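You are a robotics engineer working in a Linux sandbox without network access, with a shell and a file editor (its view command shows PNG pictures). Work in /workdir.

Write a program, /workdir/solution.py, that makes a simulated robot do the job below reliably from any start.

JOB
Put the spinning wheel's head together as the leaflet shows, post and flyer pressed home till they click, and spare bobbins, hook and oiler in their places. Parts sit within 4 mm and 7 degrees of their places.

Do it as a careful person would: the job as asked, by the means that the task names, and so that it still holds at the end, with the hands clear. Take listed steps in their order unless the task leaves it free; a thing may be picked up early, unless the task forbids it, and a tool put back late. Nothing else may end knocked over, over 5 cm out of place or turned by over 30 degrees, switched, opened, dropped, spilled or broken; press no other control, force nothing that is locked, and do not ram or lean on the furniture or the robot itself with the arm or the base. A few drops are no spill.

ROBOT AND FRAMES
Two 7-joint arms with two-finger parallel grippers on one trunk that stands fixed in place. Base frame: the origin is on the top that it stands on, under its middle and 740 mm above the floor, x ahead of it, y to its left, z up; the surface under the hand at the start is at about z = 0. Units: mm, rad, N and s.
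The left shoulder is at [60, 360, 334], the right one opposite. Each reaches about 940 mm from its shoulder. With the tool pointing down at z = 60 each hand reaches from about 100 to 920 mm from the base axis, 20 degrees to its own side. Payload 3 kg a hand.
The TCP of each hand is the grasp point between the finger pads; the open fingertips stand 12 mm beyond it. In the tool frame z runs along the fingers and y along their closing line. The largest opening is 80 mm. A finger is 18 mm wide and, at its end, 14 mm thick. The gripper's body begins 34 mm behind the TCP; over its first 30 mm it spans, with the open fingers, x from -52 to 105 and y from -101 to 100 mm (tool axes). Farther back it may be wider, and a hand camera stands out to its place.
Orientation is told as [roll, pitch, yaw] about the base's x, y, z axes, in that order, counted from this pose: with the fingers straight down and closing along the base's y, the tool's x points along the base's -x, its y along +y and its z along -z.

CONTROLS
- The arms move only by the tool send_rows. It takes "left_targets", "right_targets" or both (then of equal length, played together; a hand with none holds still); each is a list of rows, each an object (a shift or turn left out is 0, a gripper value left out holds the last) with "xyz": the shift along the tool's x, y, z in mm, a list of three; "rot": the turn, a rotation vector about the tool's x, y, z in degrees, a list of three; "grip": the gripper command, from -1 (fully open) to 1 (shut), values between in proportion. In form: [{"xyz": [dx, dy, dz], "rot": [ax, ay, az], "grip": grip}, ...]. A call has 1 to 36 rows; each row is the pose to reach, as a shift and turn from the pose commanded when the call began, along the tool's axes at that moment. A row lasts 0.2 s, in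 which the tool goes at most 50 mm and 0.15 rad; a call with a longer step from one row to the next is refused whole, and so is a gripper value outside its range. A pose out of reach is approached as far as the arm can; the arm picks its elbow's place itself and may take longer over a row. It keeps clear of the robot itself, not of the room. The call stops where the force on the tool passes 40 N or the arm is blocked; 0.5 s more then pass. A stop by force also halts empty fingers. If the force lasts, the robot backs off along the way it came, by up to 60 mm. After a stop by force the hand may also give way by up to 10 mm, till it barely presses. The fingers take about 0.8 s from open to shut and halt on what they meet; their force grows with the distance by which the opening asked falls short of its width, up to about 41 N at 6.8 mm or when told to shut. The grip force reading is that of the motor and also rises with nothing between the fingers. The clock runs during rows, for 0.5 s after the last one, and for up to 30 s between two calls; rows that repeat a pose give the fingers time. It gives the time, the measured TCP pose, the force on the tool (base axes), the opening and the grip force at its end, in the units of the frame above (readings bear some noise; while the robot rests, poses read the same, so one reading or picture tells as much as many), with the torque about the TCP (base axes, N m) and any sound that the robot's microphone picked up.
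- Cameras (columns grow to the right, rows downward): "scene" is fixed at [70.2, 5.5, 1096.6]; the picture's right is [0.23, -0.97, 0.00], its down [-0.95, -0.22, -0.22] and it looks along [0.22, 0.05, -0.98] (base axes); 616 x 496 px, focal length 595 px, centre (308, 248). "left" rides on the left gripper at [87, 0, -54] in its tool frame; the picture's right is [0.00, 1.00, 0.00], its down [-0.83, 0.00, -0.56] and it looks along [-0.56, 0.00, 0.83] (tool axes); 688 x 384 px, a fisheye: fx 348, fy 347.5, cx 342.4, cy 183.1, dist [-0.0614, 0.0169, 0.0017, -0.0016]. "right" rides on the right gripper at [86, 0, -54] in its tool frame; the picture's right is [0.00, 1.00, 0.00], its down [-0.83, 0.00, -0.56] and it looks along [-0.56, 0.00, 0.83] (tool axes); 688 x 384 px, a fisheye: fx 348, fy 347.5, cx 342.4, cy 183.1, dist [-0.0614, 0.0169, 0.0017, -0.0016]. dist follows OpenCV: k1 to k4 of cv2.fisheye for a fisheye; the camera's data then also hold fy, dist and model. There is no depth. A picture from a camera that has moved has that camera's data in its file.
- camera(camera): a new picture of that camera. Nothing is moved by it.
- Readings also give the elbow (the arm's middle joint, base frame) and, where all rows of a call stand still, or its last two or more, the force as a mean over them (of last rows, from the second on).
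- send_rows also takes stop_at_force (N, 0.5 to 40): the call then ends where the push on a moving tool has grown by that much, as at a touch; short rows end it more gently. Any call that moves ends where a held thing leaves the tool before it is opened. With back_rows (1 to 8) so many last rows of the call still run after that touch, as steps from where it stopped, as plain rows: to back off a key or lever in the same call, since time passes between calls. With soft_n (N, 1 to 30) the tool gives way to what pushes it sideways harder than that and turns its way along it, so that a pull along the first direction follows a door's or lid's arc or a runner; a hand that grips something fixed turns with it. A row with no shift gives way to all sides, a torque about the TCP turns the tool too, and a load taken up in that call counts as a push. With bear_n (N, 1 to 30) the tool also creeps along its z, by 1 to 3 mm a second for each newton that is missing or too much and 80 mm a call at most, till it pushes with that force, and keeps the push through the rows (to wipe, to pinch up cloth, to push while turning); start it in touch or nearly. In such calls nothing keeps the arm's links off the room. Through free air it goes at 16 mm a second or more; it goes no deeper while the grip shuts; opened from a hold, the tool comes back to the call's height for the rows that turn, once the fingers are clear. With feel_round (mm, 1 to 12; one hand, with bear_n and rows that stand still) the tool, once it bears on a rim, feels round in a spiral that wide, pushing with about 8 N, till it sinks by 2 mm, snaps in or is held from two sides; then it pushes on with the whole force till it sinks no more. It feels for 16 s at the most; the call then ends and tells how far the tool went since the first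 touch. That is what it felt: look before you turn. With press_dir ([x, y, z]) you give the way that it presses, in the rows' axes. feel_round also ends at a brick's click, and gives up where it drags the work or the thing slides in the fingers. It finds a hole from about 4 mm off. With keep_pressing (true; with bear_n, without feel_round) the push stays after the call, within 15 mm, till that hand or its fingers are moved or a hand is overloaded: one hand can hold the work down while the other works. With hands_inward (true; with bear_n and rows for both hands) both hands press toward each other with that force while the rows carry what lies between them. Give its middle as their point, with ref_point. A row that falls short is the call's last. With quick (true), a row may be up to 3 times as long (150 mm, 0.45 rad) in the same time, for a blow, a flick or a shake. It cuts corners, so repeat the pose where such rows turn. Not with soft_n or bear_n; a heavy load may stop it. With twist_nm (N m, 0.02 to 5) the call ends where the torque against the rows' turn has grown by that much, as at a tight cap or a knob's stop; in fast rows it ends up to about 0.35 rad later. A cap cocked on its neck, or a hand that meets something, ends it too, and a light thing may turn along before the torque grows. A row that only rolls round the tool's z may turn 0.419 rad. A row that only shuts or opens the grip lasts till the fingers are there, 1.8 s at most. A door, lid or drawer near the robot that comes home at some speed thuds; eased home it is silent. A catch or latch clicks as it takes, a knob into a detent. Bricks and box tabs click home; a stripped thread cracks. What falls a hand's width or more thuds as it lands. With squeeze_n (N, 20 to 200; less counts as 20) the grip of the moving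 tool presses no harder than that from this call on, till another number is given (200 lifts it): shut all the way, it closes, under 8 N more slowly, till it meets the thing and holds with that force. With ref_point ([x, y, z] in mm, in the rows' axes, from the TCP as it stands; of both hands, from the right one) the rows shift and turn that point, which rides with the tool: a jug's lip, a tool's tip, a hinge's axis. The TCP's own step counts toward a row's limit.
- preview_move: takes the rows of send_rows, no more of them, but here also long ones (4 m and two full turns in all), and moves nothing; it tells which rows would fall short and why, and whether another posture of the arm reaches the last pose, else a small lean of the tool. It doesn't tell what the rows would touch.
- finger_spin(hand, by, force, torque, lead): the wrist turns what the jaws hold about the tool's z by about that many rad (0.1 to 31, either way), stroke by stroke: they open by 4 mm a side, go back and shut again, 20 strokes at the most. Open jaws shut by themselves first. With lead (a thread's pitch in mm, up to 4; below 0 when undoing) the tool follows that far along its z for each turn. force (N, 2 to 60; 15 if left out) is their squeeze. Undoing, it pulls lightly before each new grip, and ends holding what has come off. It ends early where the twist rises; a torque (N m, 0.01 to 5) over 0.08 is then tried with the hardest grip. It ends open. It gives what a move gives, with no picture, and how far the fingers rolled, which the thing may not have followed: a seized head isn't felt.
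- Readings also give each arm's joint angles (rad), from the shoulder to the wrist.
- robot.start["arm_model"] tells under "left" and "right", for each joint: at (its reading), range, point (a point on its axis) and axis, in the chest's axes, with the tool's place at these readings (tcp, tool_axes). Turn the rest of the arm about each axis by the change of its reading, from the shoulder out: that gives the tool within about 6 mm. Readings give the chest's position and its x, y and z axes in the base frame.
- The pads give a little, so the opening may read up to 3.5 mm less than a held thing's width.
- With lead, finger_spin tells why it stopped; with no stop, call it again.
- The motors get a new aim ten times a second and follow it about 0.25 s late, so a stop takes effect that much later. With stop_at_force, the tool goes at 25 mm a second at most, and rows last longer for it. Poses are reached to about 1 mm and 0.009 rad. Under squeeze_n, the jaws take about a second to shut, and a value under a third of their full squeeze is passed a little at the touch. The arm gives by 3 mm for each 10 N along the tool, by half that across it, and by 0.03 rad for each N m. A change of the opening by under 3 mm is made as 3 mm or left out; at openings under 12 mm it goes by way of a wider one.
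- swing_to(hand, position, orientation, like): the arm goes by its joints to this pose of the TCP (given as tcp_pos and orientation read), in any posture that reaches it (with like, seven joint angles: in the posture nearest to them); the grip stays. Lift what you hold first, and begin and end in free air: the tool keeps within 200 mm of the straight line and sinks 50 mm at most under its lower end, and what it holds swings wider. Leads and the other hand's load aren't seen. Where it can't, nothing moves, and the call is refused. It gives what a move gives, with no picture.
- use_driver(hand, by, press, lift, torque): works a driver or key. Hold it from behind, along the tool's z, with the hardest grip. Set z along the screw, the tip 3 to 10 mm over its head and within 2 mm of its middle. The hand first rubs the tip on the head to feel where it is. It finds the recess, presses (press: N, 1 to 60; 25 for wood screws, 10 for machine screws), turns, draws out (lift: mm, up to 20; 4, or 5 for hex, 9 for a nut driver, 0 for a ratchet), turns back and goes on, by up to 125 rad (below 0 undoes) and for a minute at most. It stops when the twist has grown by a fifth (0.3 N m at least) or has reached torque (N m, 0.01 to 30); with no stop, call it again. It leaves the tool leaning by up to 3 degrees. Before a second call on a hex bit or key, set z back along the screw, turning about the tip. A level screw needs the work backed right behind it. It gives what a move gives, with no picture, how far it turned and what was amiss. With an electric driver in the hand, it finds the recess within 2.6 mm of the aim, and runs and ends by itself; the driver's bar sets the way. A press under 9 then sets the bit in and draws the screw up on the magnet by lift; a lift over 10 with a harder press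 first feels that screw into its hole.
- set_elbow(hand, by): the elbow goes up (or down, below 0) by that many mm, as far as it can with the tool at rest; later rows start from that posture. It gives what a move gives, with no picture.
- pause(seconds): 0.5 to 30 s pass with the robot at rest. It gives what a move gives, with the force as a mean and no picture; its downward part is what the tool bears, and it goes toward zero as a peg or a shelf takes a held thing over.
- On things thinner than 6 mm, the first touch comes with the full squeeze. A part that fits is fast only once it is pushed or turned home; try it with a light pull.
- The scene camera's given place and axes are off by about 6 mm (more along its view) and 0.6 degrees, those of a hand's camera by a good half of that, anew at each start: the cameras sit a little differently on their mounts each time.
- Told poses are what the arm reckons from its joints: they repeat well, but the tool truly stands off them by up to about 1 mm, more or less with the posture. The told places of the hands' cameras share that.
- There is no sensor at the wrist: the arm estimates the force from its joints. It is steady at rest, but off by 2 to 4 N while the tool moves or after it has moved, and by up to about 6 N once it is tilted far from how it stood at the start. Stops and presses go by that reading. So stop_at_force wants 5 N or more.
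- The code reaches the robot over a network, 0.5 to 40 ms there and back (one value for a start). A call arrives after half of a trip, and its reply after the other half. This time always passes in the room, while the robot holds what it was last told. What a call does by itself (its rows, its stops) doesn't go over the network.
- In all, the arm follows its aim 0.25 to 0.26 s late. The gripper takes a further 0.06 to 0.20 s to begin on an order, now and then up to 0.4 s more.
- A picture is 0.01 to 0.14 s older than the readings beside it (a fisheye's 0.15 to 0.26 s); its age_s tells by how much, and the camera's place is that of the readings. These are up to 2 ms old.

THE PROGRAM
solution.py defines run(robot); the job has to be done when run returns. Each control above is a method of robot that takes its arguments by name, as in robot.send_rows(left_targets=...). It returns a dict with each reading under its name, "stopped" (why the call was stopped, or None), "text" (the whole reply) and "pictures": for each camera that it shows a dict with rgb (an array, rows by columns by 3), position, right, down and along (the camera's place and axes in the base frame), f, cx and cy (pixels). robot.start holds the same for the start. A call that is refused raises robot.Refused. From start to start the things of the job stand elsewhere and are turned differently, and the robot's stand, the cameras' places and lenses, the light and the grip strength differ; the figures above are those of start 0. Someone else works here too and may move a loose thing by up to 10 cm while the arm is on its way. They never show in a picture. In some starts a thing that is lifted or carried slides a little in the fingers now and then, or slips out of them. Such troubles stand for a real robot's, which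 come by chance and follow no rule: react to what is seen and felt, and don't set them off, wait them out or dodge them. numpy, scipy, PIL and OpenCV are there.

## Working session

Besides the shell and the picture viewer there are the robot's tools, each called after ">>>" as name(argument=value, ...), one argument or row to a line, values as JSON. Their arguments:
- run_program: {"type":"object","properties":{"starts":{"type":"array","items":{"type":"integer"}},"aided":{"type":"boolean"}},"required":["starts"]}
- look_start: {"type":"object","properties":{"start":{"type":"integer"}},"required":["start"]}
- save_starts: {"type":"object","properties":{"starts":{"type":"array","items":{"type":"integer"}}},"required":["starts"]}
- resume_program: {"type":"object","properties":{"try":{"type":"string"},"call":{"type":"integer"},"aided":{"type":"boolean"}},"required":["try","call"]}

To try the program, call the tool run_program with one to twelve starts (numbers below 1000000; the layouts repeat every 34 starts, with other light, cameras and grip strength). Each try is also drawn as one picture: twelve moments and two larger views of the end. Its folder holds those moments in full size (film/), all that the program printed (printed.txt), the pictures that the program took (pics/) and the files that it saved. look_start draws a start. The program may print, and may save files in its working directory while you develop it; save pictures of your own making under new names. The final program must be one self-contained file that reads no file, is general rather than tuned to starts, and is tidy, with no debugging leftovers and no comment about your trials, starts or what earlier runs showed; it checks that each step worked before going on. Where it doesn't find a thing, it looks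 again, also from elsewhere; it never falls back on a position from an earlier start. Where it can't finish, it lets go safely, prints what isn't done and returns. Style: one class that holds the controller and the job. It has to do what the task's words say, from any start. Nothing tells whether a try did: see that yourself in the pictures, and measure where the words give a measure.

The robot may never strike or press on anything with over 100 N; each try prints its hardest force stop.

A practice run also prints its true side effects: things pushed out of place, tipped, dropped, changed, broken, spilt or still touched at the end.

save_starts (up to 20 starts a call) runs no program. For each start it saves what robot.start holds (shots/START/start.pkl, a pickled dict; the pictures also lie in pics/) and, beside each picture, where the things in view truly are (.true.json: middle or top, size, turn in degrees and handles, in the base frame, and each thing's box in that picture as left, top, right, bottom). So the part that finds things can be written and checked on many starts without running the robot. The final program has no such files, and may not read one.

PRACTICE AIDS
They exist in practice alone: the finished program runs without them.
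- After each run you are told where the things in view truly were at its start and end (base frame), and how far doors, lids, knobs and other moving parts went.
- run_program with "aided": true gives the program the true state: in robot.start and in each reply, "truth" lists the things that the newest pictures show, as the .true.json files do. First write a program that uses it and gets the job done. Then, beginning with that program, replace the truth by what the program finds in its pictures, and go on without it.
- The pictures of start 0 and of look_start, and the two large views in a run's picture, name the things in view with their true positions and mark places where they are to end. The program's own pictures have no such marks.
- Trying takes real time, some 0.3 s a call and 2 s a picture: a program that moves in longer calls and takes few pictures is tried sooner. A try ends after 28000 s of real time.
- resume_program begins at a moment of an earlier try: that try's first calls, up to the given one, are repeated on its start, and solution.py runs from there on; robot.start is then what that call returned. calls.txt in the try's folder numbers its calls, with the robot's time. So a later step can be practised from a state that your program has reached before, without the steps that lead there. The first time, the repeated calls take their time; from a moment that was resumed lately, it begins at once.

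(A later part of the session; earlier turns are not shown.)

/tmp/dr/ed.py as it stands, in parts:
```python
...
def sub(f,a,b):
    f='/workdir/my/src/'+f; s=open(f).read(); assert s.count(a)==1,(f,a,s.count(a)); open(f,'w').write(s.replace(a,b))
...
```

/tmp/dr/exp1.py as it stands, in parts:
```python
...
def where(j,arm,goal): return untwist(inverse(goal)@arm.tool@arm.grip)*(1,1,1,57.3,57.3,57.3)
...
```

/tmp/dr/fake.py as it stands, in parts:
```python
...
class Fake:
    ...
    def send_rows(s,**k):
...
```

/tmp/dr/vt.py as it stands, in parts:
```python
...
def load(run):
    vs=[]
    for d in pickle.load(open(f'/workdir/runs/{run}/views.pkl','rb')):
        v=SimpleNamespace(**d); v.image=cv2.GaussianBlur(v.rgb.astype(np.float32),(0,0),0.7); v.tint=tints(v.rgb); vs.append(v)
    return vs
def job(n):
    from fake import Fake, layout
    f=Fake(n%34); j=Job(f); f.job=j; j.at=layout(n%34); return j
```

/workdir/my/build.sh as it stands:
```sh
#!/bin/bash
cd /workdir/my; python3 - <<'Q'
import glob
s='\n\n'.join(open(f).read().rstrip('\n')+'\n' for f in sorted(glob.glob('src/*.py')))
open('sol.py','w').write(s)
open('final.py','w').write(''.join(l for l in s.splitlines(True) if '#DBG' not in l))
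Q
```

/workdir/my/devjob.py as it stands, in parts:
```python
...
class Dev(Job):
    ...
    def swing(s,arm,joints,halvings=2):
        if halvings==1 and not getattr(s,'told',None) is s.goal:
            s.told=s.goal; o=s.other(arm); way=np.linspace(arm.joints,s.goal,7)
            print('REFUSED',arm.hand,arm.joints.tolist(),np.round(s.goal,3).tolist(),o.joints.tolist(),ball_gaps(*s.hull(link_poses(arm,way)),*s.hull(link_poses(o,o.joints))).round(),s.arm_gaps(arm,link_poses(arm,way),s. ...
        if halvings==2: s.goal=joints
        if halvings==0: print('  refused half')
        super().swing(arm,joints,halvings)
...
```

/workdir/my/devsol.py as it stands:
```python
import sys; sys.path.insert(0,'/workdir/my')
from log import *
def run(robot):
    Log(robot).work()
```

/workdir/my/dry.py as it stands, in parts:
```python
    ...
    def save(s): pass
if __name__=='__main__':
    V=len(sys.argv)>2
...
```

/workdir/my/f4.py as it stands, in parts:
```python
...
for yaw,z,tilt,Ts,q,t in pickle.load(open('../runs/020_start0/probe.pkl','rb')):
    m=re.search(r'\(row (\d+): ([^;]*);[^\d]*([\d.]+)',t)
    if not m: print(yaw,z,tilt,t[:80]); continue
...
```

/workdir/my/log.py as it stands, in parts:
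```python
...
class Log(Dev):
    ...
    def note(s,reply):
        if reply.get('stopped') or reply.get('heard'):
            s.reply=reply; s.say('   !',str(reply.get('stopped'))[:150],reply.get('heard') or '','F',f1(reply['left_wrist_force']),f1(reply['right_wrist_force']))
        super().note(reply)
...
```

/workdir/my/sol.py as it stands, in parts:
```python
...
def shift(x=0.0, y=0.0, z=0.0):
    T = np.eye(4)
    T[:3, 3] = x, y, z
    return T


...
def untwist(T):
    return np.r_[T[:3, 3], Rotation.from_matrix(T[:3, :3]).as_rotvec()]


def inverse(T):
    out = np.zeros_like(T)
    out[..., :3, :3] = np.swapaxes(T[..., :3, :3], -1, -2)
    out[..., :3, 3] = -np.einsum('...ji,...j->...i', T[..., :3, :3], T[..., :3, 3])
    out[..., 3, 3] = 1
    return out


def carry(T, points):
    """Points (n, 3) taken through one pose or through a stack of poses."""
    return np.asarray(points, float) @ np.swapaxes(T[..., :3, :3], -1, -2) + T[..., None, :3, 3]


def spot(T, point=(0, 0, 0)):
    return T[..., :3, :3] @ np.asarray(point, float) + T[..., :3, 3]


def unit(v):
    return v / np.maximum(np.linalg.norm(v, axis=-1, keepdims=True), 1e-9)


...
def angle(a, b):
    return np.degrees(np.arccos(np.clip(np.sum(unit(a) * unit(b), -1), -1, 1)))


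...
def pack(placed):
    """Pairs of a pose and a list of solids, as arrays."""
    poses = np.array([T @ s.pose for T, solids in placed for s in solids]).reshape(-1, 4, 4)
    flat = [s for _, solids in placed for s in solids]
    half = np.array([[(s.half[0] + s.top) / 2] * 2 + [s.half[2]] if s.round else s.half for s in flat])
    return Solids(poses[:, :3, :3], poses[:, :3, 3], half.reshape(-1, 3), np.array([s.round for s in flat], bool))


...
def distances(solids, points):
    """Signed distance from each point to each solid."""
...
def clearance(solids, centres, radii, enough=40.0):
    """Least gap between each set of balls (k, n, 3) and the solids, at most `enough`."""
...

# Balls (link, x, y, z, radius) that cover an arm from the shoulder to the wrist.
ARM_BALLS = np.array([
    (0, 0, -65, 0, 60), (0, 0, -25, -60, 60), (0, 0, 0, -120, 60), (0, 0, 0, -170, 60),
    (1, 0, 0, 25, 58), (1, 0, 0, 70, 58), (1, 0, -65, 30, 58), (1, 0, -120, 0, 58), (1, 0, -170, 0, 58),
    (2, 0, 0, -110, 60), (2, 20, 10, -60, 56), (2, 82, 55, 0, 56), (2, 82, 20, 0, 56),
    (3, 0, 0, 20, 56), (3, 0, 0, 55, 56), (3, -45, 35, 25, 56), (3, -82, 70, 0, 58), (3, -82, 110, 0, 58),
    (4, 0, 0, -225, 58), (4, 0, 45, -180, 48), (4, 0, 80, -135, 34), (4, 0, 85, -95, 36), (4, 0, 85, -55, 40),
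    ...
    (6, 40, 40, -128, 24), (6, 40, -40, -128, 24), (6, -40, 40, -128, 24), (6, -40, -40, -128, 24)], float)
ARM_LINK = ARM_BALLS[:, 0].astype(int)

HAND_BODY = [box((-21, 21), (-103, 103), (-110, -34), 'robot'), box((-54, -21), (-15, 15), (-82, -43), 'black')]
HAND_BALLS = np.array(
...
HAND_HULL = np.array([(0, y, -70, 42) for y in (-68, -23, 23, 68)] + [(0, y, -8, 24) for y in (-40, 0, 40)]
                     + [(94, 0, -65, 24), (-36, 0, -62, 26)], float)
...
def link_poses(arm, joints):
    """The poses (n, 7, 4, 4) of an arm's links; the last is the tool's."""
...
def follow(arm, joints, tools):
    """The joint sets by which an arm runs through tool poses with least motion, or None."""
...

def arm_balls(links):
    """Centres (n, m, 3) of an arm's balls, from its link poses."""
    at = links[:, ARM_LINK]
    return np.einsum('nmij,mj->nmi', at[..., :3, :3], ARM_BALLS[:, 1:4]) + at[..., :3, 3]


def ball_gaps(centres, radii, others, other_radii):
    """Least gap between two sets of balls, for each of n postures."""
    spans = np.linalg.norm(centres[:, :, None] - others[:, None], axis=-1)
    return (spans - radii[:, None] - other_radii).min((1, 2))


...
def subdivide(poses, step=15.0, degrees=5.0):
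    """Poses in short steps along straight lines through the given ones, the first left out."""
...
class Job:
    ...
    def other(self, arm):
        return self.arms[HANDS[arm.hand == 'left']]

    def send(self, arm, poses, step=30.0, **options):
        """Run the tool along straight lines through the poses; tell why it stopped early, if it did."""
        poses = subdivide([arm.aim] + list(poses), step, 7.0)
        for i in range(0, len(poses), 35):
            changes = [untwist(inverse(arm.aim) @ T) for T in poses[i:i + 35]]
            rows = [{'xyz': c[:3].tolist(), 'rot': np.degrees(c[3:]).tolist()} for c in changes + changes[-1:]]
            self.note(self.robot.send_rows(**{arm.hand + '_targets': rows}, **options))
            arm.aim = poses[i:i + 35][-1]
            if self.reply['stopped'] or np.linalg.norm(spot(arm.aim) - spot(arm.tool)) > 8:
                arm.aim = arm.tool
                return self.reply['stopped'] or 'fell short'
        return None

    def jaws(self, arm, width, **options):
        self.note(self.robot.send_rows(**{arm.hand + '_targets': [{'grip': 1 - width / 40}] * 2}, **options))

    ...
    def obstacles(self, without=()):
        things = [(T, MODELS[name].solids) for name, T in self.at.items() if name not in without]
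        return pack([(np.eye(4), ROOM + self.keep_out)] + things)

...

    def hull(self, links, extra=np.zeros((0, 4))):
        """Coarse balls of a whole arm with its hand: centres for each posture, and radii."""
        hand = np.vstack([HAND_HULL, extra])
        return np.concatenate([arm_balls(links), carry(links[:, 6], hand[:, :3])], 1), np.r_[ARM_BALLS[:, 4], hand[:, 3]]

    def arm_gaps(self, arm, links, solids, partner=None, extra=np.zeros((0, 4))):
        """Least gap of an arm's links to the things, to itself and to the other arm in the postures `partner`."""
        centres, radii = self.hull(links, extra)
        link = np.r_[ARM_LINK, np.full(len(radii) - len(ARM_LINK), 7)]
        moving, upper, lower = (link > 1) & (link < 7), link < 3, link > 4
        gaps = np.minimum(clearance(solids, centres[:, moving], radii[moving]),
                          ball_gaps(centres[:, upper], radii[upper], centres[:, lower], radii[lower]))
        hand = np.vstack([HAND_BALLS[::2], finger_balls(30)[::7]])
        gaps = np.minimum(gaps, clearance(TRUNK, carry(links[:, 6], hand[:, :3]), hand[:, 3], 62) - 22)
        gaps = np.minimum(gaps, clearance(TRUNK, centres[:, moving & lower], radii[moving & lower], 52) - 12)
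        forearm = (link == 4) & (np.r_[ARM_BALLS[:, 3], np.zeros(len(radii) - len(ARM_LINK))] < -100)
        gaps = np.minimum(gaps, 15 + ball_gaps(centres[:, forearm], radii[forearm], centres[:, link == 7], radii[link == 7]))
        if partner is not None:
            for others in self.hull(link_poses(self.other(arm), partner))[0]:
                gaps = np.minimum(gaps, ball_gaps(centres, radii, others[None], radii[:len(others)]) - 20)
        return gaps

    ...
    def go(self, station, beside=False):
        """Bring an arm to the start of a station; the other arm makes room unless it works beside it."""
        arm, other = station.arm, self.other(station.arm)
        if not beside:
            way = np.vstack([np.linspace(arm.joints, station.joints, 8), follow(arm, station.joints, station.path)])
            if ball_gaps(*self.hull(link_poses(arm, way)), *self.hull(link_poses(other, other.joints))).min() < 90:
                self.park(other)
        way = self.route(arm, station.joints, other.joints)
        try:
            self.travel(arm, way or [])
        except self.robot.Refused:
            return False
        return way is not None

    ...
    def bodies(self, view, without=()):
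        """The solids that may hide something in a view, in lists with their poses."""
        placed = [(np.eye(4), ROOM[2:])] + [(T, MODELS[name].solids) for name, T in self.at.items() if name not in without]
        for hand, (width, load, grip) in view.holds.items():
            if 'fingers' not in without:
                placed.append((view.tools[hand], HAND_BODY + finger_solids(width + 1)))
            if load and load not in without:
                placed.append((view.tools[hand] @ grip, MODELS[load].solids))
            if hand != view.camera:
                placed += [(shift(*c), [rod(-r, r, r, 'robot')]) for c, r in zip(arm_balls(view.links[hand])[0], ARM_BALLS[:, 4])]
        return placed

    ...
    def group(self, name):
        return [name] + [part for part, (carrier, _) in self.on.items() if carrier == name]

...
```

```bash
cd /workdir/my; cp ../solution.py exp_gap.py; cp devsol.py ../solution.py; export OMP_NUM_THREADS=1 OPENBLAS_NUM_THREADS=1; cat > c4.py <<'Q'
from vt import *
j=job(0); L,R=j.arms['left'],j.arms['right']
D=sum((pickle.load(open(f'../runs/025_start{n}/data.pkl','rb')) for n in (0,34)),[])
D.append(dict(L=np.array([0.7,0.49,0.29,1.91,-0.36,1.28,-1.95]),R=np.array([-0.05,-0.74,1.44,2.79,1.19,1.01,0.39]),w=(0,15),mover='right',txt=['x meet']))
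def seg(a,b,c,d):
    s=np.linspace(0,1,41)[:,None]; return np.linalg.norm((a+s*(b-a))[:,None]-(c+s*(d-c))[None],axis=-1).min()
def pts(arm,q):
    l=link_poses(arm,q)[0]; return [l[0,:3,3],l[2,:3,3],l[3,:3,3],spot(l[3],(-82.5,0,0)),l[4,:3,3],spot(l[6],(0,0,-207)),spot(l[6],(0,0,-100)),l[6,:3,3]]
if __name__=='__main__':
  for d in D:
    A,ra=j.hull(link_poses(L,d['L'])); B,rb=j.hull(link_poses(R,d['R']))
    G=np.linalg.norm(A[0][:,None]-B[0][None],axis=-1)-ra[:,None]-rb; a,b=np.unravel_index(G.argmin(),G.shape)
    link=np.r_[ARM_LINK,np.full(len(ra)-len(ARM_LINK),7)]
    P,Q=pts(L,d['L']),pts(R,d['R']); S=np.array([[seg(P[i],P[i+1],Q[k],Q[k+1]) for k in range(7)] for i in range(7)])
    print('%4.0f'%G.min(),'balls',a,b,'links',link[a],link[b],'seg %.0f'%S.min(),np.array(np.unravel_index(S.argmin(),S.shape)),np.round(d['w']),d['mover'][0],'meet' in str(d['txt']),'stop' in str(d['txt']).replace('stops so','') and 'STOP', str(d['txt'])[-45:])
Q
python3 c4.py
```

```text
  -9 balls 27 35 links 5 7 seg 147 [4 6] [ 0. 80.] r True False the other arm; short by 6.0 mm and 0.0 rad)']
 -17 balls 27 38 links 5 7 seg 121 [4 6] [ 0. 80.] r True False the other arm; short by 9.0 mm and 0.0 rad)']
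 -19 balls 27 34 links 5 6 seg 129 [4 5] [ 0. 80.] r True False he other arm; short by 10.0 mm and 0.0 rad)']
 -22 balls 39 38 links 7 7 seg 59 [6 6] [79. 80.] r True STOP  the commanded pose is now the measured one']
  -6 balls 43 43 links 7 7 seg 63 [6 6] [79. 80.] r True STOP  the commanded pose is now the measured one']
 -14 balls 43 38 links 7 7 seg 146 [6 6] [ 2. 80.] l True STOP  the commanded pose is now the measured one']
  15 balls 33 27 links 6 5 seg 153 [5 4] [ 0. 80.] l True False he other arm; short by 12.0 mm and 0.0 rad)']
   4 balls 38 23 links 7 4 seg 222 [3 3] [0. 0.] l True False the other arm; short by 6.0 mm and 0.0 rad)']
  -1 balls 42 23 links 7 4 seg 225 [6 5] [0. 0.] l True False the other arm; short by 8.0 mm and 0.0 rad)']
 -29 balls 32 23 links 6 4 seg 177 [5 3] [0. 0.] l True False the other arm; short by 6.0 mm and 0.0 rad)']
   1 balls 42 23 links 7 4 seg 229 [5 3] [0. 0.] l True False he other arm; short by 13.0 mm and 0.0 rad)']
  -2 balls 41 33 links 7 6 seg 131 [6 5] [0. 0.] l True False the other arm; short by 7.0 mm and 0.0 rad)']
   5 balls 38 23 links 7 4 seg 175 [6 3] [79. 80.] l True False the other arm; short by 4.0 mm and 0.0 rad)']
  -2 balls 38 23 links 7 4 seg 167 [6 6] [79. 80.] l True False the other arm; short by 6.0 mm and 0.0 rad)']
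 -15 balls 41 35 links 7 7 seg 124 [6 6] [79.  0.] l True STOP  the commanded pose is now the measured one']
  19 balls 43 35 links 7 7 seg 146 [6 6] [79.  0.] l True False he other arm; short by 15.0 mm and 0.0 rad)']
  74 balls 27 35 links 5 7 seg 193 [4 6] [0. 0.] r True False he other arm; short by 11.0 mm and 0.0 rad)']
 -40 balls 39 38 links 7 7 seg 85 [6 6] [ 0. 79.] l True STOP  the commanded pose is now the measured one']
  -3 balls 27 23 links 5 4 seg 181 [4 3] [ 0. 79.] l True False he other arm; short by 13.0 mm and 0.0 rad)']
   8 balls 42 42 links 7 7 seg 176 [4 4] [ 0. 80.] r True False the other arm; short by 9.0 mm and 0.0 rad)']
 -31 balls 42 34 links 7 6 seg 159 [5 4] [ 0. 80.] r True False he other arm; short by 13.0 mm and 0.0 rad)']
  -6 balls 42 27 links 7 5 seg 154 [6 4] [ 0. 80.] r True False the other arm; short by 7.0 mm and 0.0 rad)']
  23 balls 0 35 links 0 7 seg 190 [0 6] [0. 0.] r True False he other arm; short by 11.0 mm and 0.0 rad)']
   7 balls 35 35 links 7 7 seg 171 [6 6] [0. 0.] r True False the other arm; short by 9.0 mm and 0.0 rad)']
  56 balls 25 34 links 5 6 seg 155 [3 4] [0. 0.] r True False the other arm; short by 6.0 mm and 0.0 rad)']
 -20 balls 39 35 links 7 7 seg 119 [6 6] [80.  8.] l False STOP  the commanded pose is now the measured one']
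 -19 balls 42 32 links 7 6 seg 134 [6 5] [80.  0.] l True False he other arm; short by 12.0 mm and 0.0 rad)']
  -7 balls 42 27 links 7 5 seg 152 [6 4] [80.  0.] l True False he other arm; short by 15.0 mm and 0.0 rad)']
 -35 balls 35 41 links 7 7 seg 78 [6 6] [0. 0.] r True STOP  the commanded pose is now the measured one']
 -35 balls 35 41 links 7 7 seg 119 [6 6] [0. 0.] r True False he other arm; short by 10.0 mm and 0.0 rad)']
 -39 balls 34 38 links 6 7 seg 110 [6 6] [0. 0.] r True False the other arm; short by 6.0 mm and 0.0 rad)']
  -4 balls 27 35 links 5 7 seg 159 [4 6] [0. 0.] r True False he other arm; short by 13.0 mm and 0.0 rad)']
  -8 balls 27 38 links 5 7 seg 159 [4 6] [0. 0.] r True False the other arm; short by 4.0 mm and 0.0 rad)']
  -1 balls 27 23 links 5 4 seg 135 [4 5] [0. 0.] r True False he other arm; short by 10.0 mm and 0.0 rad)']
 -38 balls 38 33 links 7 6 seg 138 [5 5] [ 0. 80.] r True False he other arm; short by 15.0 mm and 0.0 rad)']
 -22 balls 33 27 links 6 5 seg 121 [6 4] [80. 80.] l True False the other arm; short by 3.0 mm and 0.0 rad)']
  28 balls 18 24 links 4 4 seg 63 [3 3] [80. 80.] l True False the other arm; short by 8.0 mm and 0.0 rad)']
  62 balls 33 34 links 6 6 seg 168 [3 4] [ 0. 80.] r True False the other arm; short by 4.0 mm and 0.0 rad)']
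 -30 balls 41 38 links 7 7 seg 131 [6 6] [ 0. 80.] r True False he other arm; short by 13.0 mm and 0.0 rad)']
 -37 balls 38 32 links 7 6 seg 111 [6 6] [ 0. 80.] r True False the other arm; short by 5.0 mm and 0.0 rad)']
  14 balls 5 39 links 1 7 seg 110 [0 6] [ 0. 80.] r True False he other arm; short by 11.0 mm and 0.0 rad)']
  79 balls 25 27 links 5 5 seg 174 [3 4] [ 0 15] r True False ['x meet']
```

```bash
cd /workdir/my; cat > ../solution.py <<'Q'
import sys; sys.path.insert(0,'/workdir/my')
from log import *
import re
def run(robot):
    j=Job(robot); rng=np.random.default_rng(time.time_ns()%100000); j.keep_out=[box((0,800),(-2000,2000),(0,135),'other'),box((480,800),(-2000,2000),(0,280),'other')]
    L,R=j.arms['left'],j.arms['right']; data=[]; t0=time.time(); solids=j.obstacles(); n=len(ARM_LINK)
    for arm in (L,R): j.jaws(arm,0)
    def gaps(arm,q):
        A,ra=j.hull(link_poses(arm,q)); o=j.other(arm); B,rb=j.hull(link_poses(o,o.joints))
        D=np.linalg.norm(A[:,:,None]-B[0][None,None],axis=-1)-ra[:,None]-rb
        return D.min((1,2)),np.minimum(D[:,n:].min((1,2)),D[:,:,n:].min((1,2))),clearance(solids,A[:,9:],ra[9:])
    while time.time()-t0<480:
        a,b=(L,R) if rng.random()<.5 else (R,L)
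        A,ra=j.hull(link_poses(a,a.joints)); B,rb=j.hull(link_poses(b,b.joints))
        D=np.linalg.norm(A[0][:,None]-B[0][None],axis=-1)-ra[:,None]-rb; m,k=np.unravel_index(D.argmin(),D.shape)
        away=unit(B[0][k]-A[0][m]); g=D.min(); b.aim=b.tool
        for trial in range(12):
            P=shift(*(away*np.clip(95-g,0,200)+rng.normal(0,25,3)+.15*((300,0,240)-spot(b.tool))))@b.tool
            P[:3,:3]=Rotation.from_rotvec(rng.normal(0,(.2,.2,.4))).as_matrix()@P[:3,:3]
            if angle(P[:3,2],-Z)>70: continue
            out=subdivide([b.tool,shift(*away*np.clip(50-g,1,60))@b.tool,P],35,7); q=follow(b,b.joints,out)
            if q is None or np.minimum(q-b.low,b.high-q)[-1].min()<.25 or len(out)>14: continue
            G=gaps(b,q)
            if G[2].min()<5 or G[1].min()<-8 or G[0][-1]<70: continue
            B=j.hull(link_poses(b,q[-1]))[0][0]; d=unit(A[0][rng.integers(18,31)]-B[rng.integers(22,31)])
            inn=[shift(*d*s)@P for s in np.arange(8,170,8)]; w=follow(b,q[-1],inn)
            if w is None: continue
            G=gaps(b,w); ok=(G[0]>-30)&(G[1]>-2)&(G[2]>5)&(np.minimum(w-b.low,b.high-w).min(1)>.1); c=len(ok) if ok.all() else np.argmin(ok)
            if c>3 and G[0][c-1]<40: break
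        else:
            if g>150: j.send(b,[shift(*-away*60)@b.tool])
            elif rng.random()<.3: j.send(b,[shift(*away*50+(0,0,15))@b.tool])
            continue
        poses=out+inn[:c]
        rows=[{'xyz': c[:3].tolist(), 'rot': np.degrees(c[3:]).tolist()} for c in [untwist(inverse(b.tool)@T) for T in poses]]
        try:
            t=robot.preview_move(**{b.hand+'_targets':rows})['text']; m=re.search(r'\(row (\d+): ([^;]*);',t)
            if m: rows=rows[:int(m.group(1))]
            r=robot.send_rows(**{b.hand+'_targets':rows})
        except robot.Refused as e: print(e); continue
        j.note(r); txt=[l for l in r['text'].split('\n') if 'out of reach' in l or 'stopped' in l]
        data.append(dict(L=L.joints,R=R.joints,w=(0,0),mover=b.hand,txt=txt))
    pickle.dump(data,open('data.pkl','wb'))
    print(len(data),sum('meet' in str(d['txt']) for d in data),sum('stopped' in str(d['txt']) for d in data))
Q
```

```text
(no output)
```

>>> run_program(
  starts=[0,34],
  aided=true,
)

```text
start 0: the program ran to its end; ended at 447 s after 206 calls; force stops 19, the hardest at 50 N; side effects: none; picture: runs/026_start0/film.png
truly, at the start (base frame, mm): spinning head base middle [284.0, 15.0, 15.0], turned -171.0 degrees; whorl spindle middle [248.0, 305.0, 47.0], turned -10.0 degrees; leather washer middle [244.0, -182.0, 25.0], turned -177.0 degrees; empty bobbin middle [250.0, -279.0, 46.0], turned -177.0 degrees; tension knob middle [107.0, 211.0, 20.0], turned 160.0 degrees; blue threading hook middle [315.0, 383.0, 61.0], turned -88.0 degrees; yellow oiler middle [429.0, 174.0, 40.0], turned -45.0 degrees; steel bobbin pin middle [396.0, 236.0, 65.0], turned -88.0 degrees; red wool bobbin middle [320.0, -333.0, 63.0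], turned -87.0 degrees; steel bobbin pin middle [393.0, 311.0, 65.0], turned -88.0 degrees; green wool bobbin middle [395.0, -330.0, 63.0], turned -87.0 degrees; bearing post middle [304.0, 533.0, 18.0], turned 176.0 degrees; wooden flyer middle [340.0, -225.0, 38.0], turned 90.0 degrees; spinning head leaflet middle [618.0, 8.0, 133.0], turned -89.0 degrees; bobbin board middle [315.0, -263.0, 18.0], turned -87.0 degrees; spindle parts board middle [316.0, 308.0, 25.0], turned -88.0 degrees
truly, at the end (base frame, mm): spinning head base middle [284.0, 15.0, 15.0], turned -171.0 degrees; whorl spindle middle [248.0, 305.0, 47.0], turned -10.0 degrees; leather washer middle [244.0, -182.0, 25.0], turned -177.0 degrees; empty bobbin middle [250.0, -279.0, 46.0], turned -177.0 degrees; tension knob middle [107.0, 211.0, 20.0], turned 160.0 degrees; blue threading hook middle [315.0, 383.0, 61.0], turned -88.0 degrees; yellow oiler middle [429.0, 174.0, 40.0], turned -45.0 degrees; steel bobbin pin middle [396.0, 236.0, 65.0], turned -88.0 degrees; red wool bobbin middle [320.0, -333.0, 63.0], turned -87.0 degrees; steel bobbin pin middle [393.0, 311.0, 65.0], turned -88.0 degrees; green wool bobbin middle [395.0, -330.0, 63.0], turned -87.0 degrees; bearing post middle [304.0, 533.0, 18.0], turned 176.0 degrees; wooden flyer middle [340.0, -225.0, 38.0], turned 90.0 degrees; spinning head leaflet middle [618.0, 8.0, 133.0], turned -89.0 degrees
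86 33 0

start 34: the program ran to its end; ended at 441 s after 197 calls; force stops 0; side effects: none; picture: runs/026_start34/film.png
truly, at the start (base frame, mm): spinning head base middle [284.0, 15.0, 15.0], turned -171.0 degrees; whorl spindle middle [248.0, 305.0, 47.0], turned -10.0 degrees; leather washer middle [244.0, -182.0, 25.0], turned -177.0 degrees; empty bobbin middle [250.0, -279.0, 46.0], turned -177.0 degrees; tension knob middle [107.0, 211.0, 20.0], turned 160.0 degrees; blue threading hook middle [315.0, 383.0, 61.0], turned -88.0 degrees; yellow oiler middle [429.0, 174.0, 40.0], turned -45.0 degrees; steel bobbin pin middle [396.0, 236.0, 65.0], turned -88.0 degrees; red wool bobbin middle [320.0, -333.0, 63.0], turned -87.0 degrees; steel bobbin pin middle [393.0, 311.0, 65.0], turned -88.0 degrees; green wool bobbin middle [395.0, -330.0, 63.0], turned -87.0 degrees; bearing post middle [304.0, 533.0, 18.0], turned 176.0 degrees; wooden flyer middle [340.0, -225.0, 38.0], turned 90.0 degrees; spinning head leaflet middle [618.0, 8.0, 133.0], turned -89.0 degrees; bobbin board middle [315.0, -263.0, 18.0], turned -87.0 degrees; red chime candle middle [359.0, -510.0, 51.0], turned -90.0 degrees
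truly, at the end (base frame, mm): spinning head base middle [284.0, 15.0, 15.0], turned -171.0 degrees; whorl spindle middle [248.0, 305.0, 47.0], turned -10.0 degrees; leather washer middle [244.0, -182.0, 25.0], turned -177.0 degrees; empty bobbin middle [250.0, -279.0, 46.0], turned -177.0 degrees; tension knob middle [107.0, 211.0, 20.0], turned 160.0 degrees; blue threading hook middle [315.0, 383.0, 61.0], turned -88.0 degrees; yellow oiler middle [429.0, 174.0, 40.0], turned -45.0 degrees; steel bobbin pin middle [396.0, 236.0, 65.0], turned -88.0 degrees; red wool bobbin middle [320.0, -333.0, 63.0], turned -87.0 degrees; steel bobbin pin middle [393.0, 311.0, 65.0], turned -88.0 degrees; green wool bobbin middle [395.0, -330.0, 63.0], turned -87.0 degrees; bearing post middle [304.0, 533.0, 18.0], turned 176.0 degrees; wooden flyer middle [340.0, -225.0, 38.0], turned 90.0 degrees
79 28 0
```

```bash
cd /workdir/my; cp ../solution.py exp_gap2.py; cp devsol.py ../solution.py; export OMP_NUM_THREADS=1 OPENBLAS_NUM_THREADS=1; cat > c5.py <<'Q'
from c4 import *
D2=sum((pickle.load(open(f'../runs/026_start{n}/data.pkl','rb')) for n in (0,34)),[])
ALL=[d for d in D+D2 if 'stopped' not in str(d['txt'])]
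meet=np.array(['meet' in str(d['txt']) for d in ALL])
LL=link_poses(L,np.array([d['L'] for d in ALL])); LR=link_poses(R,np.array([d['R'] for d in ALL]))
if __name__=='__main__':
    A,ra=j.hull(LL); B,rb=j.hull(LR); G=np.linalg.norm(A[:,:,None]-B[:,None],axis=-1)-ra[:,None]-rb; g=G.min((1,2))
    print('meet',np.sort(g[meet]).round()); print('free',np.sort(g[~meet]).round())
    for i in np.flatnonzero(meet&(g>25)):
        a,b=np.unravel_index(G[i].argmin(),G[i].shape); print(i,g[i].round(),a,b,ALL[i]['mover'],ALL[i]['txt'][0][-50:],ALL[i]['L'].round(1),ALL[i]['R'].round(1))
Q
python3 c5.py
```

```text
meet [-39. -38. -37. -35. -31. -30. -29. -25. -22. -19. -19. -18. -17. -11. -11.  -9.  -9.  -9.  -9.  -8.  -8.  -7.  -7.  -7.  -6.  -6.  -6.  -5.  -5.  -5.  -5.  -4.  -4.  -4.  -3.  -3.  -3.  -3.  -2.
  -2.  -2.  -2.  -2.  -2.  -2.  -2.  -2.  -2.  -2.  -1.  -1.  -1.  -1.  -1.  -0.  -0.   0.   1.   1.   1.   2.   3.   3.   3.   4.   4.   4.   4.   4.   5.   6.   7.   7.   8.   8.   9.  11.  13.
  14.  15.  15.  17.  18.  19.  19.  19.  20.  21.  22.  23.  26.  28.  56.  62.  74.  79.]
free [-22. -18.  -4.  -4.  -2.  -2.  -2.  -2.  -2.  -2.  -2.  -2.  -2.  -2.  -2.  -1.  -1.  -1.  -1.  -1.  -1.  -1.  -1.  -1.  -0.  -0.  -0.  -0.  -0.  -0.   0.   0.   0.   0.   0.   0.   0.   1.   1.
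   1.   1.   1.   1.   1.   1.   1.   1.   1.   1.   1.   1.   1.   1.   1.   1.   1.   1.   2.   2.   2.   2.   2.   2.   2.   2.   2.   2.   2.   2.   3.   3.   3.   3.   3.   4.   4.   4.   4.
   4.   5.   5.   5.   5.   5.   5.   6.   9.  12.  13.  13.  15.  16.  17.  18.  21.  22.  22.  22.  23.  24.  25.  30.  35.  35.]
12 74.0 27 35 right  meet the other arm; short by 11.0 mm and 0.0 rad) [ 1.1 -0.2  0.1  2.7  2.1  0.5 -0.5] [-1.5 -0.3  2.4  1.8  0.3  1.2 -3. ]
19 56.0 25 34 right d meet the other arm; short by 6.0 mm and 0.0 rad) [ 0.2  0.4  0.9  1.8 -1.   1.   0.2] [ 0.6 -0.8  0.6  2.7  0.4  1.2  0.4]
29 28.0 18 24 left d meet the other arm; short by 8.0 mm and 0.0 rad) [ 0.7  0.5  0.5  1.6 -0.   1.1 -1.9] [-1.   0.4  2.1  2.5 -0.   1.6  0.9]
30 62.0 33 34 right d meet the other arm; short by 4.0 mm and 0.0 rad) [ 1.4 -0.4 -1.   2.3 -0.1  1.2 -2.6] [-0.1  0.2  1.3  2.  -0.4  1.5  0.8]
34 79.0 25 27 right x meet [ 0.7  0.5  0.3  1.9 -0.4  1.3 -2. ] [-0.  -0.7  1.4  2.8  1.2  1.   0.4]
91 26.0 38 25 left d meet the other arm; short by 5.0 mm and 0.0 rad) [ 1.1  0.2 -0.2  2.   0.1  0.6 -0.9] [0.3 0.1 0.1 2.  1.2 0.5 1.1]
```

```bash
cd /workdir/my; export OMP_NUM_THREADS=1 OPENBLAS_NUM_THREADS=1; cat > c6.py <<'Q'
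from c5 import *
A,ra=j.hull(LL); B,rb=j.hull(LR); G=np.linalg.norm(A[:,:,None]-B[:,None],axis=-1)-ra[:,None]-rb; g=G.min((1,2))
mast=pack([(np.eye(4),ROOM[4:5])])
gm=np.array([(distances(mast,(B if d['mover']=='right' else A)[i])[:,0]-ra).min() for i,d in enumerate(ALL)])
for i in np.argsort(gm)[:14]:
    P=(B if ALL[i]['mover']=='right' else A)[i]; k=(distances(mast,P)[:,0]-ra).argmin()
    print(i,meet[i],g[i].round(),gm[i].round(),k,P[k])
print([(i,gm[i].round()) for i in (12,19,29,30,34,91)])
Q
python3 c6.py
```

```text
33 True 14.0 -8.0 18 [-44.84 -47.62 555.42]
17 True 23.0 6.0 23 [  9.3    6.98 432.64]
34 True 79.0 22.0 20 [ -7.31 -39.62 442.46]
20 True -19.0 25.0 16 [-56.31  94.97 545.79]
13 True -3.0 27.0 18 [-47.98  94.48 537.46]
161 False 3.0 45.0 14 [ -5.69  89.63 513.65]
159 True -6.0 63.0 15 [-45.58 126.65 588.39]
153 True -11.0 63.0 14 [-25.9  121.32 546.94]
154 False -4.0 64.0 14 [-21.92 119.95 546.96]
164 True -9.0 71.0 14 [-67.04 144.35 550.89]
22 True -35.0 79.0 11 [-115.25 -152.91  523.75]
118 False 35.0 92.0 14 [ 85.5   54.5  459.33]
19 True 56.0 94.0 22 [ 29.32 -89.27 558.15]
119 False -1.0 100.0 14 [ 61.12  92.69 529.53]
[(12, np.float64(170.0)), (19, np.float64(94.0)), (29, np.float64(218.0)), (30, np.float64(195.0)), (34, np.float64(22.0)), (91, np.float64(210.0))]
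```

```bash
cd /workdir/my; export OMP_NUM_THREADS=1 OPENBLAS_NUM_THREADS=1; cat > c7.py <<'Q'
from c5 import *
np.set_printoptions(precision=0)
for i in (12,19,30,34,29):
    d=ALL[i]; print(i,d['txt'][0][:110]); print('  L',np.array(pts(L,d['L']))[[1,3,4,5,7]].ravel()); print('  R',np.array(pts(R,d['R']))[[1,3,4,5,7]].ravel())
A,ra=j.hull(LL); B,rb=j.hull(LR); G=np.linalg.norm(A[:,:,None]-B[:,None],axis=-1)-ra[:,None]-rb; g=G.min((1,2))
for i in (12,19,30,34):
    link=np.r_[ARM_LINK,np.full(len(ra)-len(ARM_LINK),7)]
    print(i,[(a,b,int(G[i][link==a][:,link==b].min())) for a in range(8) for b in range(8) if G[i][link==a][:,link==b].min()<130])
Q
python3 c7.py
```

```text
12 right hand out of reach, approached as far as the arm can: row 8 (row 8: the arm would meet the other arm; sho
  L [ 27. 424. 642.  76. 287. 710. 165.  71. 406. 226.  97. 348. 195. -76. 238.]
  R [  56. -270.  637.  120. -173.  693.  362.   78.  532.  424.  140.  530.  412.  145.  323.]
19 right hand out of reach, approached as far as the arm can: row 6 (row 6: the arm would meet the other arm; sho
  L [ 170.  336.  629.  242.  238.  679.  364.  -76.  497.  368. -164.  495.  477. -155.  318.]
  R [-132. -478.  556. -120. -371.  675.  126. -111.  537.  187.  -47.  538.  186.  -43.  331.]
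30 right hand out of reach, approached as far as the arm can: row 8 (row 8: the arm would meet the other arm; sho
  L [ 36. 486. 623. 157. 458. 711. 427. 250. 535. 503. 205. 526. 453. 165. 329.]
  R [ 113. -364.  645.  165. -257.  715.  260.   77.  551.  282.  156.  519.  304.   74.  331.]
34 x meet
  L [ 174.  264.  613.  253.  157.  632.  374.  -81.  356.  405. -151.  313.  389.  -48.  134.]
  R [-153. -349.  567. -149. -191.  602.  113.  -73.  348.  194.  -41.  333.  158.  -41.  130.]
29 left hand out of reach, approached as far as the arm can: row 15 (row 15: the arm would meet the other arm; sh
  L [ 168.  262.  614.  219.  159.  651.  310. -168.  472.  341. -251.  469.  304. -257.  266.]
  R [ 131. -463.  624.  208. -347.  698.  234.  -52.  454.  239.   15.  396.  145. -101.  253.]
12 [(3, 4, 115), (4, 4, 83), (5, 4, 85), (5, 5, 116), (5, 6, 88), (5, 7, 73), (6, 7, 117)]
19 [(3, 5, 116), (4, 5, 85), (4, 6, 97), (5, 5, 82), (5, 6, 56), (5, 7, 89), (6, 6, 106), (6, 7, 92), (7, 7, 110)]
30 [(4, 5, 106), (4, 6, 124), (5, 5, 70), (5, 6, 90), (6, 5, 98), (6, 6, 61), (6, 7, 94), (7, 5, 116), (7, 6, 73), (7, 7, 69)]
34 [(4, 5, 100), (5, 5, 78), (5, 6, 105), (6, 5, 108), (6, 6, 94), (6, 7, 129), (7, 6, 100), (7, 7, 106)]
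```

```bash
cd /workdir/my; export OMP_NUM_THREADS=1 OPENBLAS_NUM_THREADS=1; cat > c8.py <<'Q'
from c5 import *
import sol
np.set_printoptions(precision=0)
def hull(links,mirror):
    B=ARM_BALLS.copy()
    if mirror:
        B[ARM_LINK%2==0,2]*=-1; B[ARM_LINK%2==1,3]*=-1
    at=links[:,ARM_LINK]; c=np.einsum('nmij,mj->nmi', at[..., :3, :3], B[:, 1:4]) + at[..., :3, 3]
    return np.concatenate([c,carry(links[:,6],HAND_HULL[:,:3])],1),np.r_[B[:,4],HAND_HULL[:,3]]
for ml in (0,1):
  for mr in (0,1):
    A,ra=hull(LL,ml); B,rb=hull(LR,mr); G=np.linalg.norm(A[:,:,None]-B[:,None],axis=-1)-ra[:,None]-rb; g=G.min((1,2))
    print(ml,mr,'meet',np.percentile(g[meet],[0,10,25,50,75,90,100]),'free min',np.sort(g[~meet])[:5],g[[12,19,30,34]])
Q
python3 c8.py
```

```text
0 0 meet [-39. -19.  -7.  -2.   7.  19.  79.] free min [-22. -18.  -4.  -4.  -2.] [74. 56. 62. 79.]
0 1 meet [-66. -36. -27.  -7.  15.  48.  79.] free min [-63. -55. -53. -52. -49.] [74. 56. 62. 79.]
1 0 meet [-39. -19.  -7.  -2.   3.   9.  26.] free min [-22. -18.  -6.  -4.  -4.] [ -8. -15.  -0.  -4.]
1 1 meet [-66. -38. -28.  -8.   6.  37.  77.] free min [-63. -55. -53. -52. -49.] [ 62. -15.  -0.  -4.]
```

```bash
cd /workdir/my; export OMP_NUM_THREADS=1 OPENBLAS_NUM_THREADS=1; cat ed.py; grep -n 'hull(\|arm_balls(' src/*.py *.py | grep -v '^sol.py\|^final.py\|^c[0-9].py\|^exp_gap' | cut -c1-200
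python3 - <<'Q'
from ed import *
sub('src/4_arm.py','''# Balls (link, x, y, z, radius) that cover an arm from the shoulder to the wrist.''','''# Balls (link, x, y, z, radius) that cover the right arm from the shoulder to the wrist; the left is its mirror image.''')
sub('src/4_arm.py','''ARM_LINK = ARM_BALLS[:, 0].astype(int)
''','''ARM_LINK = ARM_BALLS[:, 0].astype(int)
MIRROR = {'left': np.where(ARM_LINK[:, None] % 2, (1, 1, -1), (1, -1, 1)), 'right': 1}
''')
sub('src/4_arm.py','def arm_balls(links):','def arm_balls(hand, links):')
sub('src/4_arm.py',"ARM_BALLS[:, 1:4]) + at","ARM_BALLS[:, 1:4] * MIRROR[hand]) + at")
sub('src/5_job.py','''    def hull(self, links, extra=np.zeros((0, 4))):''','''    def hull(self, arm, links, extra=np.zeros((0, 4))):''')
sub('src/5_job.py','''np.concatenate([arm_balls(links), carry''','''np.concatenate([arm_balls(arm.hand, links), carry''')
sub('src/5_job.py','self.hull(links, extra)','self.hull(arm, links, extra)')
sub('src/5_job.py','self.hull(link_poses(self.other(arm), partner))','self.hull(self.other(arm), link_poses(self.other(arm), partner))')
sub('src/5_job.py','*self.hull(link_poses(arm, way)), *self.hull(link_poses(other, other.joints))','*self.hull(arm, link_poses(arm, way)), *self.hull(other, link_poses(other, other.joints))')
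sub('src/6_see.py','arm_balls(view.links[hand])','arm_balls(hand, view.links[hand])')
sub('devjob.py','*s.hull(link_poses(arm,way)),*s.hull(link_poses(o,o.joints))','*s.hull(arm,link_poses(arm,way)),*s.hull(o,link_poses(o,o.joints))')
Q
./build.sh; cat > c9.py <<'Q'
from vt import *
import re,glob,sys
np.set_printoptions(precision=0)
j=job(0); j.at={}; seen=set()
for f in sorted(glob.glob('../runs/%s*/*.txt'%sys.argv[1])):
    lines=open(f).read().split('\n')
    for k,l in enumerate(lines):
        if 'REFUSED' in l:
            arm=j.arms[l.split('REFUSED')[1].split()[0]]; a,b,o=(np.array(eval(x)) for x in re.findall(r'\[[^\]]*,[^\]]*\]',l)[:3]); oa=j.other(arm)
            way=link_poses(arm,np.linspace(a,b,15)); g=ball_gaps(*j.hull(arm,way),*j.hull(oa,link_poses(oa,o))); s=j.arm_gaps(arm,way,j.obstacles())
            tips=spot(way[:,6]); dev=np.linalg.norm(tips-np.linspace(tips[0],tips[-1],15),axis=1).max()
            print(f.split('/')[2][4:],arm.hand[0],'other %d..%d..%d self %d..%d..%d'%(g[0],g.min(),g[-1],s[0],s.min(),s[-1]),'dev %d'%dev,'dq',np.round(b-a,1).tolist(),'H'*('refused half' in lines[k+1]))
Q
python3 c9.py 022
```

```text
import re
def sub(f,a,b):
    f='/workdir/my/src/'+f; s=open(f).read(); assert s.count(a)==1,(f,a,s.count(a)); open(f,'w').write(s.replace(a,b))
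def method(f,name,new):
    """replace a method (up to the next def/section at the same indent)"""
    f='/workdir/my/src/'+f; s=open(f).read(); m=re.search(r'^( *)def %s\('%name,s,re.M); assert m,name
    ind=m.group(1); n=re.compile(r'^(?:%s(?:def |# ---)|[^ \n])'%ind,re.M).search(s,s.index('\n',m.end())+1)
    end=n.start() if n else len(s); old=s[m.start():end]; tail=old[len(old.rstrip('\n')):]
    open(f,'w').write(s[:m.start()]+(new.strip('\n')+tail if new.strip() else '')+s[end:])
src/4_arm.py:153:def arm_balls(links):
src/5_job.py:115:    def hull(self, links, extra=np.zeros((0, 4))):
src/5_job.py:118:        return np.concatenate([arm_balls(links), carry(links[:, 6], hand[:, :3])], 1), np.r_[ARM_BALLS[:, 4], hand[:, 3]]
src/5_job.py:122:        centres, radii = self.hull(links, extra)
src/5_job.py:133:            for others in self.hull(link_poses(self.other(arm), partner))[0]:
src/5_job.py:268:            if ball_gaps(*self.hull(link_poses(arm, way)), *self.hull(link_poses(other, other.joints))).min() < 90:
src/6_see.py:25:                placed += [(shift(*c), [rod(-r, r, r, 'robot')]) for c, r in zip(arm_balls(view.links[hand])[0], ARM_BALLS[:, 4])]
devjob.py:49:            print('REFUSED',arm.hand,arm.joints.tolist(),np.round(s.goal,3).tolist(),o.joints.tolist(),ball_gaps(*s.hull(link_poses(arm,way)),*s.hull(link_poses(o,o.joints))).round(),s.ar
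f3.py:3:    links=link_poses(arm,q); centres,radii=j.hull(links); link=np.r_[ARM_LINK,np.full(len(radii)-len(ARM_LINK),7)]
f3.py:6:    o=j.hull(link_poses(j.other(arm),RESTING))[0]
f4.py:12:    c,rad=j.hull(links); da=distances(body,arm_balls(links)[0]).min(1)-ARM_BALLS[:,4]
t15.py:5:    L=link_poses(arm,q); c,r=j.hull(L); c=c[0]; link=np.r_[ARM_LINK,np.full(len(r)-len(ARM_LINK),7)]
t16.py:13:    L=link_poses(arm,way[-1]); c,r=j.hull(L); c=c[0]; link=np.r_[ARM_LINK,np.full(len(r)-len(ARM_LINK),7)]
t17.py:9:    way=follow(arm,q0,subdivide([T0,P[0],T],20)); L=link_poses(arm,way[-1]); c,r=j.hull(L); link=np.r_[ARM_LINK,np.full(len(r)-len(ARM_LINK),7)]Traceback (most recent call last):
  File "<stdin>", line 2, in <module>
  File "/workdir/my/ed.py", line 3, in sub
    f='/workdir/my/src/'+f; s=open(f).read(); assert s.count(a)==1,(f,a,s.count(a)); open(f,'w').write(s.replace(a,b))
                              ~~~~^^^
FileNotFoundError: [Errno 2] No such file or directory: '/workdir/my/src/src/4_arm.py'
Traceback (most recent call last):
  File "/workdir/my/c9.py", line 10, in <module>
    way=link_poses(arm,np.linspace(a,b,15)); g=ball_gaps(*j.hull(arm,way),*j.hull(oa,link_poses(oa,o))); s=j.arm_gaps(arm,way,j.obstacles())
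                                                          ~~~~~~^^^^^^^^^
  File "/workdir/my/sol.py", line 920, in hull
    hand = np.vstack([HAND_HULL, extra])
ValueError: all the input arrays must have same number of dimensions, but the array at index 0 has 2 dimension(s) and the array at index 1 has 4 dimension(s)
```

```bash
cd /workdir/my; export OMP_NUM_THREADS=1 OPENBLAS_NUM_THREADS=1; python3 - <<'Q'
from ed import *
sub('4_arm.py','''# Balls (link, x, y, z, radius) that cover an arm from the shoulder to the wrist.''','''# Balls (link, x, y, z, radius) that cover the right arm from the shoulder to the wrist; the left is its mirror image.''')
sub('4_arm.py','''ARM_LINK = ARM_BALLS[:, 0].astype(int)
''','''ARM_LINK = ARM_BALLS[:, 0].astype(int)
MIRROR = {'left': np.where(ARM_LINK[:, None] % 2, (1, 1, -1), (1, -1, 1)), 'right': 1}
''')
sub('4_arm.py','def arm_balls(links):','def arm_balls(hand, links):')
sub('4_arm.py',"ARM_BALLS[:, 1:4]) + at","ARM_BALLS[:, 1:4] * MIRROR[hand]) + at")
sub('5_job.py','''    def hull(self, links, extra=np.zeros((0, 4))):''','''    def hull(self, arm, links, extra=np.zeros((0, 4))):''')
sub('5_job.py','''np.concatenate([arm_balls(links), carry''','''np.concatenate([arm_balls(arm.hand, links), carry''')
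sub('5_job.py','self.hull(links, extra)','self.hull(arm, links, extra)')
sub('5_job.py','self.hull(link_poses(self.other(arm), partner))','self.hull(self.other(arm), link_poses(self.other(arm), partner))')
sub('5_job.py','*self.hull(link_poses(arm, way)), *self.hull(link_poses(other, other.joints))','*self.hull(arm, link_poses(arm, way)), *self.hull(other, link_poses(other, other.joints))')
sub('6_see.py','arm_balls(view.links[hand])','arm_balls(hand, view.links[hand])')
sub('../devjob.py','*s.hull(link_poses(arm,way)),*s.hull(link_poses(o,o.joints))','*s.hull(arm,link_poses(arm,way)),*s.hull(o,link_poses(o,o.joints))')
Q
./build.sh; python3 c9.py 022
```

```text
start100 r other 471..471..479 self 40..40..40 dev 19 dq [-0.3, -0.6, -0.0, -0.1, 0.2, -0.2, -1.1] 
start100 r other 480..365..365 self 40..40..40 dev 98 dq [0.7, 0.1, -0.1, -0.1, -1.3, 0.7, 0.2] 
start101 l other 443..438..438 self 40..40..40 dev 107 dq [0.1, -0.1, -0.3, 0.1, -2.4, 0.0, -0.4] 
start101 l other 438..327..361 self 40..20..20 dev 103 dq [0.1, -0.1, -0.3, 0.1, -2.4, 0.0, -0.4] H
start101 l other 440..440..500 self 40..40..40 dev 32 dq [0.6, -0.0, -0.9, -0.5, -1.0, 0.1, -0.5] 
start101 l other 379..346..346 self 40..5..5 dev 20 dq [-0.2, 1.0, -0.1, -0.0, -0.2, -0.0, -0.3] H
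start101 l other 381..346..346 self 27..-37..-37 dev 18 dq [-0.1, 0.9, -0.1, -0.0, -0.5, 0.4, -0.4] H
start101 l other 374..374..404 self 19..19..37 dev 24 dq [0.1, -1.1, 0.1, -0.0, 0.2, -0.1, 0.2] 
start101 l other 426..426..474 self 40..40..40 dev 109 dq [0.1, 0.3, -0.5, -0.2, 1.0, 1.3, 0.3] 
start101 l other 305..305..346 self 29..-37..-37 dev 17 dq [-0.4, 0.8, -0.3, 0.1, -0.3, 0.4, -0.7] H
start101 l other 322..322..346 self 24..-37..-37 dev 10 dq [-0.3, 0.6, -0.2, 0.0, -0.2, 0.3, -0.5] H
start71 r other 342..342..352 self 40..6..6 dev 27 dq [-0.1, 1.0, -0.1, 0.3, -0.1, 0.9, -0.0] H
start71 l other 41..-36..-36 self 40..40..40 dev 17 dq [-0.2, -0.1, 0.2, 0.7, -0.3, -0.8, 0.5] H
start71 l other 9..5..11 self 40..40..40 dev 6 dq [0.0, -0.2, 0.1, -0.2, 0.1, 0.3, -0.1] H
start71 l other 7..-32..-32 self 40..40..40 dev 5 dq [0.0, 0.1, -0.0, 0.2, 0.1, -0.4, 5.1] H
start71 l other 10..-65..-50 self 40..40..40 dev 71 dq [0.0, 1.1, 0.6, -0.1, -0.2, 0.4, -0.2] H
start73 r other 465..436..436 self 22..22..40 dev 74 dq [0.3, -0.2, 0.6, -0.1, 1.5, 0.9, 0.0] 
start77 r other 29..26..26 self 40..40..40 dev 29 dq [-0.1, 0.2, 0.6, 0.2, 0.3, -0.0, -0.4] H
start78 r other 370..370..470 self 40..40..40 dev 25 dq [-0.4, -0.7, -0.0, -0.0, 0.2, -0.2, -1.4] 
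start78 r other 468..327..327 self 40..40..40 dev 74 dq [0.5, -0.3, -0.1, 0.1, -1.0, 0.9, 0.5] 
start85 r other 86..-34..-21 self 40..40..40 dev 103 dq [0.4, 0.1, 1.0, 0.4, 0.8, -0.3, 1.3] H
start85 r other 45..-42..-11 self 40..40..40 dev 10 dq [0.1, 0.4, -0.3, 0.1, -0.3, -0.5, -0.4] H
start85 r other 5..-34..-34 self 40..25..40 dev 3 dq [-0.1, 0.2, -0.0, 0.1, 0.0, -0.5, 1.6] H
start85 r other 464..447..447 self 40..40..40 dev 15 dq [0.1, 0.5, 0.3, -0.2, 0.1, -0.3, -3.2] 
start85 r other 464..464..464 self 40..40..40 dev 14 dq [0.2, 0.5, 0.2, -0.1, 0.1, -0.4, -3.1] 
start90 l other 168..-20..-18 self 40..40..40 dev 78 dq [-0.0, 0.8, 1.0, -0.3, -0.1, 0.2, -0.9] H
start94 l other 472..464..464 self 40..40..40 dev 103 dq [-0.5, -1.8, 0.3, -0.7, -1.0, -0.6, 0.3] 
start94 l other 266..266..416 self 40..40..40 dev 76 dq [-0.5, -0.1, -0.1, 0.0, 1.0, 0.8, -0.3] 
start94 r other 241..-10..-7 self 40..40..40 dev 46 dq [0.4, -0.0, 0.4, 0.2, -0.0, -0.4, 0.3] H
start94 r other 501..171..171 self 40..-31..40 dev 66 dq [-0.2, 0.6, -0.1, 0.5, 0.1, -0.4, -0.7] 
start98 l other 41..40..47 self 12..-2..-2 dev 5 dq [0.7, 0.0, -0.7, -0.1, -0.3, -0.0, 0.3] 
start98 l other 47..45..51 self 1..-5..-5 dev 2 dq [-0.0, -0.2, 0.1, 0.1, 0.3, 0.1, 0.0] H
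start98 l other 47..37..43 self 1..-16..-16 dev 5 dq [-0.1, -0.1, 0.2, -0.0, -0.1, 0.5, 3.3] H
start98 l other 39..39..47 self 0..-32..-32 dev 2 dq [-0.2, -0.0, 0.3, 0.1, 0.3, 0.2, -0.2] H
start98 l other 225..39..40 self 40..-3..-3 dev 55 dq [0.3, 0.4, 0.2, -0.1, -0.3, -0.7, 0.3] H
start98 l other 59..35..59 self 23..-30..-30 dev 17 dq [0.2, -0.0, -0.0, -0.1, -1.3, 0.3, -1.2] H
start98 l other 317..36..46 self 40..-37..-37 dev 77 dq [0.5, 0.4, 0.3, -0.1, -0.3, -0.6, -0.1] H
```

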